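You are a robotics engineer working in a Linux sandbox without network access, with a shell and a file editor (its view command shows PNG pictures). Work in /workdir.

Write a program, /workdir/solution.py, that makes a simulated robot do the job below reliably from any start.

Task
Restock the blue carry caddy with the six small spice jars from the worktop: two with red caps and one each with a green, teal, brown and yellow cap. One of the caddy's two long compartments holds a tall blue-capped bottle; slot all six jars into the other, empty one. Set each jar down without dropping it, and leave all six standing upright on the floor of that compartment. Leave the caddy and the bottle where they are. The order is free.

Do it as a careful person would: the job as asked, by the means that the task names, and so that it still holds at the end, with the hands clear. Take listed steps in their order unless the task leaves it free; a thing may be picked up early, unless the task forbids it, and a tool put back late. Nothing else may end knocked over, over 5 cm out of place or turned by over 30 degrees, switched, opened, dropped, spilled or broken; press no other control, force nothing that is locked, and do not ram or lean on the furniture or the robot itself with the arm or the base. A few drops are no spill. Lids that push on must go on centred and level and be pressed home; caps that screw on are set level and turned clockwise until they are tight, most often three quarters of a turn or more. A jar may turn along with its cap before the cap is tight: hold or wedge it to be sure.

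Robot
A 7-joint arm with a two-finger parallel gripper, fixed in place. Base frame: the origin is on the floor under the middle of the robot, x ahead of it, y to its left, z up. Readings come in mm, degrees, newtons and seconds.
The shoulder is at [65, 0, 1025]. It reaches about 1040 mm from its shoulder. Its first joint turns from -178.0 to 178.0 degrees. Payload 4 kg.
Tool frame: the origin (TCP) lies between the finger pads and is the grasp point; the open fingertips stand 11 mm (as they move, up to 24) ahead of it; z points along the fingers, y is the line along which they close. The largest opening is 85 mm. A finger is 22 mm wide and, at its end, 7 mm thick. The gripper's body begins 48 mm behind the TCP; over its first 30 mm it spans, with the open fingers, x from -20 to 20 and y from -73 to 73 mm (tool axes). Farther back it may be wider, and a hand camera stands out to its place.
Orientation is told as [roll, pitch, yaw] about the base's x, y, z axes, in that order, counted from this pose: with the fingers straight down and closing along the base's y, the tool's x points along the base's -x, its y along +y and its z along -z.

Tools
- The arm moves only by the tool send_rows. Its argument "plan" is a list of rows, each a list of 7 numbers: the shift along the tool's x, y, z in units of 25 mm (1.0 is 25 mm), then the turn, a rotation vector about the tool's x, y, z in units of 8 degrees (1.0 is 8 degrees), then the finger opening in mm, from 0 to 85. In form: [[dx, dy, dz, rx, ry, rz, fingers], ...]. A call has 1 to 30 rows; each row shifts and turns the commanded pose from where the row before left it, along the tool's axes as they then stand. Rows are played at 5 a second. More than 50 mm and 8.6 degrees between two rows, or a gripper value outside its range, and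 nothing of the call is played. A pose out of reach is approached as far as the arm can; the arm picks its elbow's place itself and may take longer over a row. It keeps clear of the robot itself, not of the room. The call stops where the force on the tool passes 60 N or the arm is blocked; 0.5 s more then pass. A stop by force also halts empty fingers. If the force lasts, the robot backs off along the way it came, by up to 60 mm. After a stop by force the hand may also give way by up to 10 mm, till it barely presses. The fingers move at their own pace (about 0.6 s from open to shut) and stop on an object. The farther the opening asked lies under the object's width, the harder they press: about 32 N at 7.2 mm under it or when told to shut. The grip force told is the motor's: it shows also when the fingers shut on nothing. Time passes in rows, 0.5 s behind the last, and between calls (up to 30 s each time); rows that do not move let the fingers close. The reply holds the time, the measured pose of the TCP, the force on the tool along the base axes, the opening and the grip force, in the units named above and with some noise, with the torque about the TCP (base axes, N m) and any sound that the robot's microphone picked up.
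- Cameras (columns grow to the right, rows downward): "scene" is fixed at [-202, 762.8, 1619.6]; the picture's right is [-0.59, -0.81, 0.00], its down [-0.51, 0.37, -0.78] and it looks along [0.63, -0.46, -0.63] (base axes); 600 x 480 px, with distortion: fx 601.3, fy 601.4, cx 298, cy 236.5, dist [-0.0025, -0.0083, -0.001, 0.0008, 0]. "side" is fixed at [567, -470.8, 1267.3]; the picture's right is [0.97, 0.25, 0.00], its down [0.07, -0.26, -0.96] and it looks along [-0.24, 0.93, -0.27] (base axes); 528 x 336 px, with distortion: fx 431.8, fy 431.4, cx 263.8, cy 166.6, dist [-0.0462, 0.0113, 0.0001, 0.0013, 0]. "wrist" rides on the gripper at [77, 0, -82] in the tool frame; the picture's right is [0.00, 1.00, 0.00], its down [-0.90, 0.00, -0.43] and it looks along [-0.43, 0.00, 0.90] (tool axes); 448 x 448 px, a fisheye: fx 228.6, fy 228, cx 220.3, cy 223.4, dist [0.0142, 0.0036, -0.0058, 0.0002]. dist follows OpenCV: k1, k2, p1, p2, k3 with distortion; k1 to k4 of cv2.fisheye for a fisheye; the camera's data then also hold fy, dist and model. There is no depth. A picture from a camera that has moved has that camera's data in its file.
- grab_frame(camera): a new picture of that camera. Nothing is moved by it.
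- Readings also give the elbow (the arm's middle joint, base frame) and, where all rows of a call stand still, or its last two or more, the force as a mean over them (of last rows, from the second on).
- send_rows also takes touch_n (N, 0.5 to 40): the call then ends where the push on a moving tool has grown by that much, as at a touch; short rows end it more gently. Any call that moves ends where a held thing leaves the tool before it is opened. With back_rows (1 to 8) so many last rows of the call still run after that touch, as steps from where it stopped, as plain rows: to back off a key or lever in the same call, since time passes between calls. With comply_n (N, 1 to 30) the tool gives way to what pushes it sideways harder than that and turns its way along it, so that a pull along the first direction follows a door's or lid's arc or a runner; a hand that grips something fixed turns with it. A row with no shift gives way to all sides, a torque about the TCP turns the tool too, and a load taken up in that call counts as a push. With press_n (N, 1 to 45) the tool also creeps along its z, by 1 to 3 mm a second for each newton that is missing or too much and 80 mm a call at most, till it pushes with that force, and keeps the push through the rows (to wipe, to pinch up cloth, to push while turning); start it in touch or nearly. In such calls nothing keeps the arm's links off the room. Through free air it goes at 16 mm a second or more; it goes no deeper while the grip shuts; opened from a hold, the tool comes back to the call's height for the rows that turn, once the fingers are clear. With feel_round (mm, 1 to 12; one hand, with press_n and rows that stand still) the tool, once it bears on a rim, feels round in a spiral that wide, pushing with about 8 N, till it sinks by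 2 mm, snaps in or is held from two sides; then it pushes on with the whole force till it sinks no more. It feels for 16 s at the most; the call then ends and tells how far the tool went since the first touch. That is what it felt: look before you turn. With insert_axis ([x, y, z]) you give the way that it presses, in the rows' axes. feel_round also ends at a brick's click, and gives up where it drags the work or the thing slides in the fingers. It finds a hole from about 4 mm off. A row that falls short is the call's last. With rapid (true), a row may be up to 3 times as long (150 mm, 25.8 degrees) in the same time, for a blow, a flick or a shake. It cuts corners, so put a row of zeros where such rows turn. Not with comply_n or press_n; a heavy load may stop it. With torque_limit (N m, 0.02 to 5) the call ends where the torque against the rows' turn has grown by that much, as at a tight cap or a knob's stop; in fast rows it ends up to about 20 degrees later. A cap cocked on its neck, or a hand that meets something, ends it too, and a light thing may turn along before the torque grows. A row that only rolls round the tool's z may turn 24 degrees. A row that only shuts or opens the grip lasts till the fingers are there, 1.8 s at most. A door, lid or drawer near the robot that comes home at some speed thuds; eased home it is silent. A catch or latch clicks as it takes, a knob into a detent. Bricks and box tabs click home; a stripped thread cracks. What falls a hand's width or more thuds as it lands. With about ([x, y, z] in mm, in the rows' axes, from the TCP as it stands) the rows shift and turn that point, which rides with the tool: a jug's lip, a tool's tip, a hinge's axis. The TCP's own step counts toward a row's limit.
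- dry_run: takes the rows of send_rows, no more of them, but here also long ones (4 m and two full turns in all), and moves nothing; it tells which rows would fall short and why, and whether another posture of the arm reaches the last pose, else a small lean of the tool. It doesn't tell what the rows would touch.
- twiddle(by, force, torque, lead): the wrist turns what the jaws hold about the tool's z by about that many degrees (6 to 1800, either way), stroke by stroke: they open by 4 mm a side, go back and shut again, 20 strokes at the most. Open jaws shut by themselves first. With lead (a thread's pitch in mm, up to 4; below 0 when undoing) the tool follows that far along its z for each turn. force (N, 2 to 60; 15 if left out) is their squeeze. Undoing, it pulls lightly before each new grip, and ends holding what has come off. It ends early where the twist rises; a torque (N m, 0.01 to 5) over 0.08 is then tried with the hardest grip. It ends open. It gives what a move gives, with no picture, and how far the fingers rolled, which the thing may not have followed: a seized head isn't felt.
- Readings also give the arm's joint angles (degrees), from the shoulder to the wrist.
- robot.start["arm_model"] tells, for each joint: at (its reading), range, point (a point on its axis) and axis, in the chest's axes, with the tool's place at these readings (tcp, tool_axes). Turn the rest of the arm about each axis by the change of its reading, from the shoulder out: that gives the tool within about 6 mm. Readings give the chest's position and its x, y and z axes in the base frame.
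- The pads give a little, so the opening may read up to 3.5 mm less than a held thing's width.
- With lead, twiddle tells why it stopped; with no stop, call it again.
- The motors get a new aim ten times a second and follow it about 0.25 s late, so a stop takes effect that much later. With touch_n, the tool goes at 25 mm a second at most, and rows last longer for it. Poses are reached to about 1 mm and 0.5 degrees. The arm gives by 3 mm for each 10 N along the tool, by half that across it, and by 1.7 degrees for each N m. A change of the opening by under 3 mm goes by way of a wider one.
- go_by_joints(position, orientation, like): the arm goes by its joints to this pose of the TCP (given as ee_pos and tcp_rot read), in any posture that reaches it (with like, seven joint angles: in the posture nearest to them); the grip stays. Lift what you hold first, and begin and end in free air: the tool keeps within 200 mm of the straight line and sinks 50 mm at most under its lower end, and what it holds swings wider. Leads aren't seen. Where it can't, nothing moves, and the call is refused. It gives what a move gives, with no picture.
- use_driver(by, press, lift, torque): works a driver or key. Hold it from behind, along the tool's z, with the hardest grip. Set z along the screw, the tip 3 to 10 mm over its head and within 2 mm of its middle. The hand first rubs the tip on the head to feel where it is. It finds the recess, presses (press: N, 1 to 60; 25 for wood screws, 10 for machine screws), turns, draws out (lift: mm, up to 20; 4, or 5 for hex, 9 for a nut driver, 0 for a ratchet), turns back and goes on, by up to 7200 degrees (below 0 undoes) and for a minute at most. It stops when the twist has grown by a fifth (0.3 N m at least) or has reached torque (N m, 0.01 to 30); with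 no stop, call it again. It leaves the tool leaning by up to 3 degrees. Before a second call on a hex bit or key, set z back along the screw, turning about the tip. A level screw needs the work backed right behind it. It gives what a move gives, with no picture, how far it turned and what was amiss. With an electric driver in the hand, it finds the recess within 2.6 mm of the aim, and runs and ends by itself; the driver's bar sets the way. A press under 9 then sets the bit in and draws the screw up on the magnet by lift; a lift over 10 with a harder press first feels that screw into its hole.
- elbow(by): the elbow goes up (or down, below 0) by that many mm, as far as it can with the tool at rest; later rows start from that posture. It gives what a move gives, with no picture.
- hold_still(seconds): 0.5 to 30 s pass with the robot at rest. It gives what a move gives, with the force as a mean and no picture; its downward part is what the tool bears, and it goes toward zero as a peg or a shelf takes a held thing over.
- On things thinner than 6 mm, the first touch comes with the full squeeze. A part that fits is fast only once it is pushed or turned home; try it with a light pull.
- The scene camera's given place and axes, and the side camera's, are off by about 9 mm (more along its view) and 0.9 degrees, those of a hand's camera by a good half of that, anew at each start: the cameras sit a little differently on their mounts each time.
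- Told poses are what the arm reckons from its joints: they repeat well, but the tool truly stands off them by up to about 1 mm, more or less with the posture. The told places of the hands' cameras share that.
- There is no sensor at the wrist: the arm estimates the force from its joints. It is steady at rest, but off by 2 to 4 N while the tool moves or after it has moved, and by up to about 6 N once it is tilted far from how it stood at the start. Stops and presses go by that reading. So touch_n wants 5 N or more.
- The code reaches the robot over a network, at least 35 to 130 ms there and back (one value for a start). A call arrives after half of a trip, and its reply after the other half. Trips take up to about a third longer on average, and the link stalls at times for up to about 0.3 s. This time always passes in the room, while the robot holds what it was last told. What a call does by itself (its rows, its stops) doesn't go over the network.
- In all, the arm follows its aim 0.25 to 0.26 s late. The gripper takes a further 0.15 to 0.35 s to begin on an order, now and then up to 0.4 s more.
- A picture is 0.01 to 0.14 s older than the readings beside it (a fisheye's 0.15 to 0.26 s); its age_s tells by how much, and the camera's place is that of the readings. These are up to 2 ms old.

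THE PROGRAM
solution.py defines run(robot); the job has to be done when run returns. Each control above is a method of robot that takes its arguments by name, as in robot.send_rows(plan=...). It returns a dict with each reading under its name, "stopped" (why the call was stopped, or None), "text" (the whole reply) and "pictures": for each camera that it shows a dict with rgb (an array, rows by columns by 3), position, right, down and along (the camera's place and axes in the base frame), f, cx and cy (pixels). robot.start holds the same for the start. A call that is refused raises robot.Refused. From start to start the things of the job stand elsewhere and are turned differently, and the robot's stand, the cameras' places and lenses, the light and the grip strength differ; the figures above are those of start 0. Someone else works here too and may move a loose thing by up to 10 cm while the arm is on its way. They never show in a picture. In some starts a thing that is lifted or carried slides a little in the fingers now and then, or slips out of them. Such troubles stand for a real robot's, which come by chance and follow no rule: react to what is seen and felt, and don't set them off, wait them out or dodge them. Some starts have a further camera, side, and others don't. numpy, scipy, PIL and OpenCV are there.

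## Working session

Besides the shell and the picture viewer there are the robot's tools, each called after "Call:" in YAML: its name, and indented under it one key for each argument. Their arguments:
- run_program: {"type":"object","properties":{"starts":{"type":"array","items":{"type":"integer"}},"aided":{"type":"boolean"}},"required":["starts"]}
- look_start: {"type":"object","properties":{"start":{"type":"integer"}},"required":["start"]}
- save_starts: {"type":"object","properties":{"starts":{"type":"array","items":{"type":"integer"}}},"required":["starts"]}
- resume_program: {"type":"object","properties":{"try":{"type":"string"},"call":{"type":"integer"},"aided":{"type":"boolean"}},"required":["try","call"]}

Start 0 reads:
clock: 0.0
ee_pos: [-24.4, 375.5, 1146.8]
tcp_rot: [0.1, -0.1, 0.0]
wrist_force: [0.0, 0.0, 0.0]
ft_torque: [0.0, 0.0, 0.0]
opening: 85.0
grasp_force: 0.1
joint angles: [88.2, 10.6, -18.2, 76.8, 3.4, 93.1, 74.1]
elbow: [67.8, 75.0, 1439.0]
chest position: [-0.0, -0.2, 1024.7]
chest axes: [[1.0, 0.0004, 0.0], [-0.0004, 1.0, 0.0], [0.0, 0.0, 1.0]]
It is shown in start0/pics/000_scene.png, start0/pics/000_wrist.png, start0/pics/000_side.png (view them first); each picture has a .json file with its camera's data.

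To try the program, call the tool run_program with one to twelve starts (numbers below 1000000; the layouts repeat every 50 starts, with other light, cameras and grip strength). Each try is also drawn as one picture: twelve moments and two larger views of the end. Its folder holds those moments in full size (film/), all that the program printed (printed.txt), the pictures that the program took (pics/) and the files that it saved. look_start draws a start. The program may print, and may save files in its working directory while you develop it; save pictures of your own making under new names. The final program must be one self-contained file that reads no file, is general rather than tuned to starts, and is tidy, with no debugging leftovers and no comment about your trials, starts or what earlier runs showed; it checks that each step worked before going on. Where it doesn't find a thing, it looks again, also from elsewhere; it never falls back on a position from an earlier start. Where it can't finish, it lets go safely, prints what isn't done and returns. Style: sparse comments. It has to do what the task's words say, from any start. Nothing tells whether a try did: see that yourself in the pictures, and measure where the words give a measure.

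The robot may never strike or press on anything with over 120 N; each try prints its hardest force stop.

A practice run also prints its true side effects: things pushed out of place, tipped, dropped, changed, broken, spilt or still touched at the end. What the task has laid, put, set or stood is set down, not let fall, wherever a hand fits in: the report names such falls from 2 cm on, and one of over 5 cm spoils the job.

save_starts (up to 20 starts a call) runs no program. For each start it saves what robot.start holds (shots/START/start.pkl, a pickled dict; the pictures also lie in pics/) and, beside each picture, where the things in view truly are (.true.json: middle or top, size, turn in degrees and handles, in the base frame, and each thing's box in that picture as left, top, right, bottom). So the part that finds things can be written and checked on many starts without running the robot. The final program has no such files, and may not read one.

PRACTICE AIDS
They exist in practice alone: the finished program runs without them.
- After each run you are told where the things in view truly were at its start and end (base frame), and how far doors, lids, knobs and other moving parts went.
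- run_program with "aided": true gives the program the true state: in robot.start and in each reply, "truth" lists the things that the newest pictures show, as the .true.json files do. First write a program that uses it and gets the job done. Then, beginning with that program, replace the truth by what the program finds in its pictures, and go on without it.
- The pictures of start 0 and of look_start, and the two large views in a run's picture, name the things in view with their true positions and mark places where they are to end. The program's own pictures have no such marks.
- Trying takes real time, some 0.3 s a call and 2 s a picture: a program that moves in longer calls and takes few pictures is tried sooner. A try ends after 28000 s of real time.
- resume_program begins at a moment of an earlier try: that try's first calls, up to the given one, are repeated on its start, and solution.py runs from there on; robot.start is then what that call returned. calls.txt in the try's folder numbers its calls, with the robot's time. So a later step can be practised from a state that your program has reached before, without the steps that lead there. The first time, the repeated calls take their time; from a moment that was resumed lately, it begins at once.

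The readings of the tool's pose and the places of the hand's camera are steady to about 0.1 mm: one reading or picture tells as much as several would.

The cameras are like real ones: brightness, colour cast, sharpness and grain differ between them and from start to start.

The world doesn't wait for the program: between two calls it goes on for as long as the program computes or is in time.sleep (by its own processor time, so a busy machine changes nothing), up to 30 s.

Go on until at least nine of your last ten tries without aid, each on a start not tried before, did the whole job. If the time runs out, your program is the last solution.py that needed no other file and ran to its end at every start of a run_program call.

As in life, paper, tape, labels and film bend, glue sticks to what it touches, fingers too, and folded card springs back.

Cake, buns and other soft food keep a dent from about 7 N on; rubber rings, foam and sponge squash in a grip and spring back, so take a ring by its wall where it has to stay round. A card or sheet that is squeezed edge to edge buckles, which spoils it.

```bash
cd /workdir; ls -laR . | head -50; cat start0/pics/*.json; nproc; python3 -c "import cv2, scipy, numpy; print(cv2.__version__, scipy.__version__, numpy.__version__)"; pip list 2>/dev/null
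```

```text
.:
total 16
drwxr-xr-x  4 agent agent 4096 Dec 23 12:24 .
drwxr-xr-x 22 root  root  4096 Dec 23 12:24 ..
drwxr-xr-x  2 agent agent 4096 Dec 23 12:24 pics
drwxr-xr-x  3 agent agent 4096 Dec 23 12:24 start0

./pics:
total 8
drwxr-xr-x 2 agent agent 4096 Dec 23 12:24 .
drwxr-xr-x 4 agent agent 4096 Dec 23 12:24 ..

./start0:
total 12
drwxr-xr-x 3 agent agent 4096 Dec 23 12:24 .
drwxr-xr-x 4 agent agent 4096 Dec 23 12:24 ..
drwxr-xr-x 2 agent agent 4096 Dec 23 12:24 pics

./start0/pics:
total 1152
drwxr-xr-x 2 agent agent   4096 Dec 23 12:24 .
drwxr-xr-x 3 agent agent   4096 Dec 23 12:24 ..
-rw-r--r-- 1 agent agent    276 Jan  1  1970 000_scene.json
-rw-r--r-- 1 agent agent 528899 Jan  1  1970 000_scene.png
-rw-r--r-- 1 agent agent    273 Jan  1  1970 000_side.json
-rw-r--r-- 1 agent agent 301706 Jan  1  1970 000_side.png
-rw-r--r-- 1 agent agent    270 Jan  1  1970 000_wrist.json
-rw-r--r-- 1 agent agent 322345 Jan  1  1970 000_wrist.png
{"position": [-202.0, 762.8, 1619.6], "right": [-0.5894, -0.8078, 0.0], "down": [-0.5093, 0.3716, -0.7762], "along": [0.627, -0.4575, -0.6305], "f": 601.3, "cx": 298.0, "cy": 236.5, "fy": 601.4, "dist": [-0.0025, -0.0083, -0.001, 0.0008, 0], "model": "radial", "age_s": 0.059}{"position": [567.0, -470.8, 1267.3], "right": [0.9687, 0.2481, 0.0], "down": [0.0672, -0.2626, -0.9626], "along": [-0.2388, 0.9325, -0.271], "f": 431.8, "cx": 263.8, "cy": 166.6, "fy": 431.4, "dist": [-0.0462, 0.0113, 0.0001, 0.0013, 0], "model": "radial", "age_s": 0.054}{"position": [-101.4, 375.6, 1228.1], "right": [0.0008, 1.0, 0.0014], "down": [0.9018, -0.0013, 0.4323], "along": [0.4323, 0.0009, -0.9018], "f": 228.6, "cx": 220.3, "cy": 223.4, "fy": 228.0, "dist": [0.0142, 0.0036, -0.0058, 0.0002], "model": "fisheye", "age_s": 0.218}2
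4.12.0 1.16.1 2.3.5
```

View /workdir/start0/pics/000_scene.png

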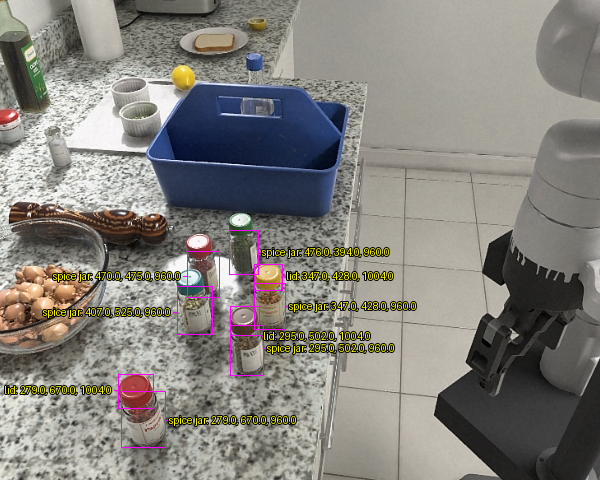

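View /workdir/start0/pics/000_wrist.png

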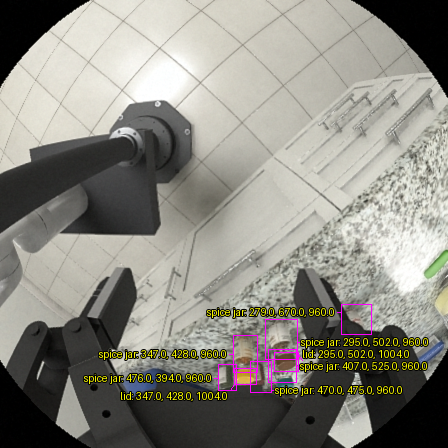

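View /workdir/start0/pics/000_side.png

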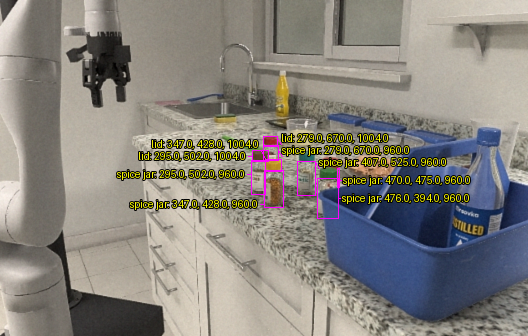

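Call:
save_starts:
  starts: [0,1,2,3,4,5,6,7,8,9,10,11,12,13,14,15,16,17,18,19]

```text
shots/0: start.pkl, pics/000_scene.true.json, pics/000_wrist.true.json, pics/000_side.true.json
shots/1: start.pkl, pics/000_scene.true.json, pics/000_wrist.true.json, pics/000_side.true.json
shots/2: start.pkl, pics/000_scene.true.json, pics/000_wrist.true.json, pics/000_side.true.json
shots/3: start.pkl, pics/000_scene.true.json, pics/000_wrist.true.json, pics/000_side.true.json
shots/4: start.pkl, pics/000_scene.true.json, pics/000_wrist.true.json, pics/000_side.true.json
shots/5: start.pkl, pics/000_scene.true.json, pics/000_wrist.true.json, pics/000_side.true.json
shots/6: start.pkl, pics/000_scene.true.json, pics/000_wrist.true.json, pics/000_side.true.json
shots/7: start.pkl, pics/000_scene.true.json, pics/000_wrist.true.json, pics/000_side.true.json
shots/8: start.pkl, pics/000_scene.true.json, pics/000_wrist.true.json, pics/000_side.true.json
shots/9: start.pkl, pics/000_scene.true.json, pics/000_wrist.true.json, pics/000_side.true.json
shots/10: start.pkl, pics/000_scene.true.json, pics/000_wrist.true.json, pics/000_side.true.json
shots/11: start.pkl, pics/000_scene.true.json, pics/000_wrist.true.json, pics/000_side.true.json
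shots/12: start.pkl, pics/000_scene.true.json, pics/000_wrist.true.json, pics/000_side.true.json
shots/13: start.pkl, pics/000_scene.true.json, pics/000_wrist.true.json, pics/000_side.true.json
shots/14: start.pkl, pics/000_scene.true.json, pics/000_wrist.true.json, pics/000_side.true.json
shots/15: start.pkl, pics/000_scene.true.json, pics/000_wrist.true.json, pics/000_side.true.json
shots/16: start.pkl, pics/000_scene.true.json, pics/000_wrist.true.json, pics/000_side.true.json
shots/17: start.pkl, pics/000_scene.true.json, pics/000_wrist.true.json, pics/000_side.true.json
shots/18: start.pkl, pics/000_scene.true.json, pics/000_wrist.true.json, pics/000_side.true.json
shots/19: start.pkl, pics/000_scene.true.json, pics/000_wrist.true.json, pics/000_side.true.json
```

Call:
look_start:
  start: 1

```text
clock: 0.0
ee_pos: [204.9, 315.9, 1137.1]
tcp_rot: [0.1, 0.0, 0.0]
wrist_force: [0.0, 0.0, 0.0]
ft_torque: [0.0, 0.0, 0.0]
opening: 85.1
grasp_force: 0.0
joint angles: [64.4, 4.5, -0.8, 85.1, 0.1, 90.3, 114.8]
elbow: [79.0, 27.0, 1443.9]
chest position: [-0.0, -0.3, 1024.9]
chest axes: [[1.0, 0.0004, 0.0], [-0.0004, 1.0, 0.0], [0.0, 0.0, 1.0]]
pictures: runs/002_start1/pics/000_scene.png, runs/002_start1/pics/000_wrist.png, runs/002_start1/pics/000_side.png
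```

Call:
save_starts:
  starts: [20,21,22,23,24,25,26,27,28,29,30,31,32,33,34,35,36,37,38,39]

```text
shots/20: start.pkl, pics/000_scene.true.json, pics/000_wrist.true.json, pics/000_side.true.json
shots/21: start.pkl, pics/000_scene.true.json, pics/000_wrist.true.json, pics/000_side.true.json
shots/22: start.pkl, pics/000_scene.true.json, pics/000_wrist.true.json, pics/000_side.true.json
shots/23: start.pkl, pics/000_scene.true.json, pics/000_wrist.true.json, pics/000_side.true.json
shots/24: start.pkl, pics/000_scene.true.json, pics/000_wrist.true.json, pics/000_side.true.json
shots/25: start.pkl, pics/000_scene.true.json, pics/000_wrist.true.json, pics/000_side.true.json
shots/26: start.pkl, pics/000_scene.true.json, pics/000_wrist.true.json, pics/000_side.true.json
shots/27: start.pkl, pics/000_scene.true.json, pics/000_wrist.true.json, pics/000_side.true.json
shots/28: start.pkl, pics/000_scene.true.json, pics/000_wrist.true.json, pics/000_side.true.json
shots/29: start.pkl, pics/000_scene.true.json, pics/000_wrist.true.json, pics/000_side.true.json
shots/30: start.pkl, pics/000_scene.true.json, pics/000_wrist.true.json, pics/000_side.true.json
shots/31: start.pkl, pics/000_scene.true.json, pics/000_wrist.true.json, pics/000_side.true.json
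shots/32: start.pkl, pics/000_scene.true.json, pics/000_wrist.true.json, pics/000_side.true.json
shots/33: start.pkl, pics/000_scene.true.json, pics/000_wrist.true.json, pics/000_side.true.json
shots/34: start.pkl, pics/000_scene.true.json, pics/000_wrist.true.json, pics/000_side.true.json
shots/35: start.pkl, pics/000_scene.true.json, pics/000_wrist.true.json, pics/000_side.true.json
shots/36: start.pkl, pics/000_scene.true.json, pics/000_wrist.true.json, pics/000_side.true.json
shots/37: start.pkl, pics/000_scene.true.json, pics/000_wrist.true.json, pics/000_side.true.json
shots/38: start.pkl, pics/000_scene.true.json, pics/000_wrist.true.json, pics/000_side.true.json
shots/39: start.pkl, pics/000_scene.true.json, pics/000_wrist.true.json, pics/000_side.true.json
```

```bash
cd /workdir; cat shots/0/pics/000_scene.true.json; echo; cat shots/0/pics/000_side.true.json; echo; python3 -c "
import pickle
d=pickle.load(open('shots/0/start.pkl','rb'))
for k,v in d.items():
    if k=='pictures':
        for c,p in v.items(): print(c,{a:(b.shape if a=='rgb' else b) for a,b in p.items()})
    else: print(k,v)
"
```

```text
{"time_s": 0.0, "things": [{"name": "spice jar", "centre": [470.0, 475.0, 960.0], "size": [43.0, 43.0, 100.0], "yaw": 30.0, "tilt": 0, "foot_top_z": [910.0, 1010.0], "box": [187, 251, 219, 297]}, {"name": "spice jar", "centre": [476.0, 394.0, 960.0], "size": [43.0, 43.0, 100.0], "yaw": 44.0, "tilt": 0, "foot_top_z": [910.0, 1010.0], "box": [229, 230, 258, 274]}, {"name": "spice jar", "centre": [407.0, 525.0, 960.0], "size": [43.0, 43.0, 100.0], "yaw": -20.0, "tilt": 0, "foot_top_z": [910.0, 1010.0], "box": [177, 286, 212, 334]}, {"name": "spice jar", "centre": [295.0, 502.0, 960.0], "size": [43.0, 43.0, 100.0], "yaw": -13.0, "tilt": 0, "foot_top_z": [910.0,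 1010.0], "box": [230, 325, 263, 375]}, {"name": "spice jar", "centre": [347.0, 428.0, 960.0], "size": [43.0, 43.0, 100.0], "yaw": -133.0, "tilt": 0, "foot_top_z": [910.0, 1010.0], "box": [254, 283, 285, 329]}, {"name": "spice jar", "centre": [279.0, 670.0, 960.0], "size": [43.0, 43.0, 100.0], "yaw": -68.0, "tilt": 0, "foot_top_z": [910.0, 1010.0], "box": [121, 391, 165, 447]}, {"name": "lid", "centre": [295.0, 502.0, 1004.0], "size": [39.0, 39.0, 18.0], "yaw": -13.0, "tilt": 0, "foot_top_z": [995.0, 1013.0], "box": [230, 306, 259, 335]}, {"name": "lid", "centre": [347.0, 428.0, 1004.0], "size": [39.0, 39.0, 18.0], "yaw": -133.0, "tilt": 0, "foot_top_z": [995.0, 1013.0], "box": [254, 264, 282, 290]}, {"name": "lid", "centre": [279.0, 670.0, 1004.0], "size": [39.0, 39.0, 18.0], "yaw": -68.0, "tilt": 0, "foot_top_z": [995.0, 1013.0], "box": [118, 374, 153, 408]}]}
{"time_s": 0.0, "things": [{"name": "spice jar", "centre": [470.0, 475.0, 960.0], "size": [43.0, 43.0, 100.0], "yaw": 30.0, "tilt": 0, "foot_top_z": [910.0, 1010.0], "box": [337, 168, 339, 187]}, {"name": "spice jar", "centre": [476.0, 394.0, 960.0], "size": [43.0, 43.0, 100.0], "yaw": 44.0, "tilt": 0, "foot_top_z": [910.0, 1010.0], "box": [317, 178, 338, 218]}, {"name": "spice jar", "centre": [407.0, 525.0, 960.0], "size": [43.0, 43.0, 100.0], "yaw": -20.0, "tilt": 0, "foot_top_z": [910.0, 1010.0], "box": [297, 161, 315, 195]}, {"name": "spice jar", "centre": [295.0, 502.0, 960.0], "size": [43.0, 43.0, 100.0], "yaw": -13.0, "tilt": 0, "foot_top_z": [910.0, 1010.0], "box": [251, 160, 265, 194]}, {"name": "spice jar", "centre": [347.0, 428.0, 960.0], "size": [43.0, 43.0, 100.0], "yaw": -133.0, "tilt": 0, "foot_top_z": [910.0, 1010.0], "box": [264, 170, 283, 207]}, {"name": "spice jar", "centre": [279.0, 670.0, 960.0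], "size": [43.0, 43.0, 100.0], "yaw": -68.0, "tilt": 0, "foot_top_z": [910.0, 1010.0], "box": [263, 145, 278, 160]}, {"name": "lid", "centre": [295.0, 502.0, 1004.0], "size": [39.0, 39.0, 18.0], "yaw": -13.0, "tilt": 0, "foot_top_z": [995.0, 1013.0], "box": [252, 150, 268, 161]}, {"name": "lid", "centre": [347.0, 428.0, 1004.0], "size": [39.0, 39.0, 18.0], "yaw": -133.0, "tilt": 0, "foot_top_z": [995.0, 1013.0], "box": [265, 159, 281, 171]}, {"name": "lid", "centre": [279.0, 670.0, 1004.0], "size": [39.0, 39.0, 18.0], "yaw": -68.0, "tilt": 0, "foot_top_z": [995.0, 1013.0], "box": [263, 136, 277, 146]}]}
stopped None
text clock: 0.0
ee_pos: [-24.4, 375.5, 1146.8]
tcp_rot: [0.1, -0.1, 0.0]
wrist_force: [0.0, 0.0, 0.0]
ft_torque: [0.0, 0.0, 0.0]
opening: 85.0
grasp_force: 0.1
joint angles: [88.2, 10.6, -18.2, 76.8, 3.4, 93.1, 74.1]
elbow: [67.8, 75.0, 1439.0]
chest position: [-0.0, -0.2, 1024.7]
chest axes: [[1.0, 0.0004, 0.0], [-0.0004, 1.0, 0.0], [0.0, 0.0, 1.0]]
clock 0.0
ee_pos [-24.4, 375.5, 1146.8]
tcp_rot [0.1, -0.1, 0.0]
wrist_force [0.0, 0.0, 0.0]
ft_torque [0.0, 0.0, 0.0]
opening 85.0
grasp_force 0.1
joint angles [88.2, 10.6, -18.2, 76.8, 3.4, 93.1, 74.1]
elbow [67.8, 75.0, 1439.0]
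chest position [-0.0, -0.2, 1024.7]
chest axes [[1.0, 0.0004, 0.0], [-0.0004, 1.0, 0.0], [0.0, 0.0, 1.0]]
scene {'position': array([-202. ,  762.8, 1619.6]), 'right': array([-0.5894, -0.8078,  0.    ]), 'down': array([-0.5093,  0.3716, -0.7762]), 'along': array([ 0.627 , -0.4575, -0.6305]), 'f': 601.3, 'cx': 298.0, 'cy': 236.5, 'fy': 601.4, 'dist': array([-0.0025, -0.0083, -0.001 ,  0.0008,  0.    ]), 'model': 'radial', 'age_s': 0.059, 'rgb': (480, 600, 3)}
wrist {'position': array([-101.4,  375.6, 1228.1]), 'right': array([8.0e-04, 1.0e+00, 1.4e-03]), 'down': array([ 0.9018, -0.0013,  0.4323]), 'along': array([ 4.323e-01,  9.000e-04, -9.018e-01]), 'f': 228.6, 'cx': 220.3, 'cy': 223.4, 'fy': 228.0, 'dist': array([ 0.0142,  0.0036, -0.0058,  0.0002]), 'model': 'fisheye', 'age_s': 0.218, 'rgb': (448, 448, 3)}
side {'position': array([ 567. , -470.8, 1267.3]), 'right': array([0.9687, 0.2481, 0.    ]), 'down': array([ 0.0672, -0.2626, -0.9626]), 'along': array([-0.2388,  0.9325, -0.271 ]), 'f': 431.8, 'cx': 263.8, 'cy': 166.6, 'fy': 431.4, 'dist': array([-0.0462,  0.0113,  0.0001,  0.0013,  0.    ]), 'model': 'radial', 'age_s': 0.054, 'rgb': (336, 528, 3)}
arm_model {'at': [88.21, 10.58, -18.2, 76.8, 3.4, 93.06, 74.07], 'range': [[-175.0, 175.0], [-126.0, 126.0], [-175.0, 175.0], [2.0, 145.0], [-175.0, 175.0], [-117.0, 117.0], [-175.0, 175.0]], 'point': [[60.0, 0.0, -128.4], [65.4, -0.2, 0.0], [73.0, 38.2, 206.8], [68.0, 75.1, 414.0], [4.8, 273.4, 425.7], [-24.5, 375.1, 431.5], [-24.4, 375.3, 264.0]], 'axis': [[0.0, 0.0, 1.0], [-0.9995, 0.0312, 0.0], [-0.0057, -0.1835, -0.983], [-0.9591, -0.2772, 0.0574], [0.2743, -0.9601, -0.0546], [-0.9616, -0.2746, -0.0018], [-0.0015, -0.0016, 1.0]], 'slides': [False, False, False, False, False, False, False], 'tcp': [-24.2, 375.5, 122.0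], 'tool_axes': [[-1.0, -0.0001, -0.0015], [-0.0001, 1.0, 0.0016], [0.0015, 0.0016, -1.0]]}
```

```bash
cd /workdir; mkdir -p v; cat > mont.py <<'E'
import pickle,cv2,numpy as np,json,sys
for g in range(0,40,9):
    ims=[]
    for s in range(g,g+9):
        if s<40:
            d=pickle.load(open(f'shots/{s}/start.pkl','rb'))
            im=cv2.resize(d['pictures']['scene']['rgb'][:,:,::-1],(600,480)).copy()
            cv2.putText(im,str(s),(5,25),0,0.9,(0,0,255),2)
        else: im=np.zeros((480,600,3),np.uint8)
        ims.append(im)
    cv2.imwrite(f'v/m{g}.png',np.vstack([np.hstack(ims[i:i+3]) for i in (0,3,6)]))
for s in range(40):
    d=pickle.load(open(f'shots/{s}/start.pkl','rb'))
    p=d['pictures']
    print(s,d['ee_pos'],d['tcp_rot'],d['chest position'],{k:(v['rgb'].shape[:2],v['f'],v['model']) for k,v in p.items()},p['scene']['position'])
    t=json.load(open(f'shots/{s}/pics/000_scene.true.json'))
    print('   ',[(x['name'][:3],*map(int,x['centre']),*map(int,x['size'][1:])) for x in t['things']])
E
python3 mont.py
```

```text
0 [-24.4, 375.5, 1146.8] [0.1, -0.1, 0.0] [-0.0, -0.2, 1024.7] {'scene': ((480, 600), 601.3, 'radial'), 'wrist': ((448, 448), 228.6, 'fisheye'), 'side': ((336, 528), 431.8, 'radial')} [-202.   762.8 1619.6]
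    [('spi', 470, 475, 960, 43, 100), ('spi', 476, 394, 960, 43, 100), ('spi', 407, 525, 960, 43, 100), ('spi', 295, 502, 960, 43, 100), ('spi', 347, 428, 960, 43, 100), ('spi', 279, 670, 960, 43, 100), ('lid', 295, 502, 1004, 39, 18), ('lid', 347, 428, 1004, 39, 18), ('lid', 279, 670, 1004, 39, 18)]
1 [204.9, 315.9, 1137.1] [0.1, 0.0, 0.0] [-0.0, -0.3, 1024.9] {'scene': ((480, 600), 617.4, 'radial'), 'wrist': ((448, 448), 228.6, 'fisheye'), 'side': ((336, 528), 431.8, 'radial')} [ 428.7 -314.3 1710.2]Traceback (most recent call last):
  File "/workdir/mont.py", line 17, in <module>
    print('   ',[(x['name'][:3],*map(int,x['centre']),*map(int,x['size'][1:])) for x in t['things']])
                                         ~^^^^^^^^^^
KeyError: 'centre'
```

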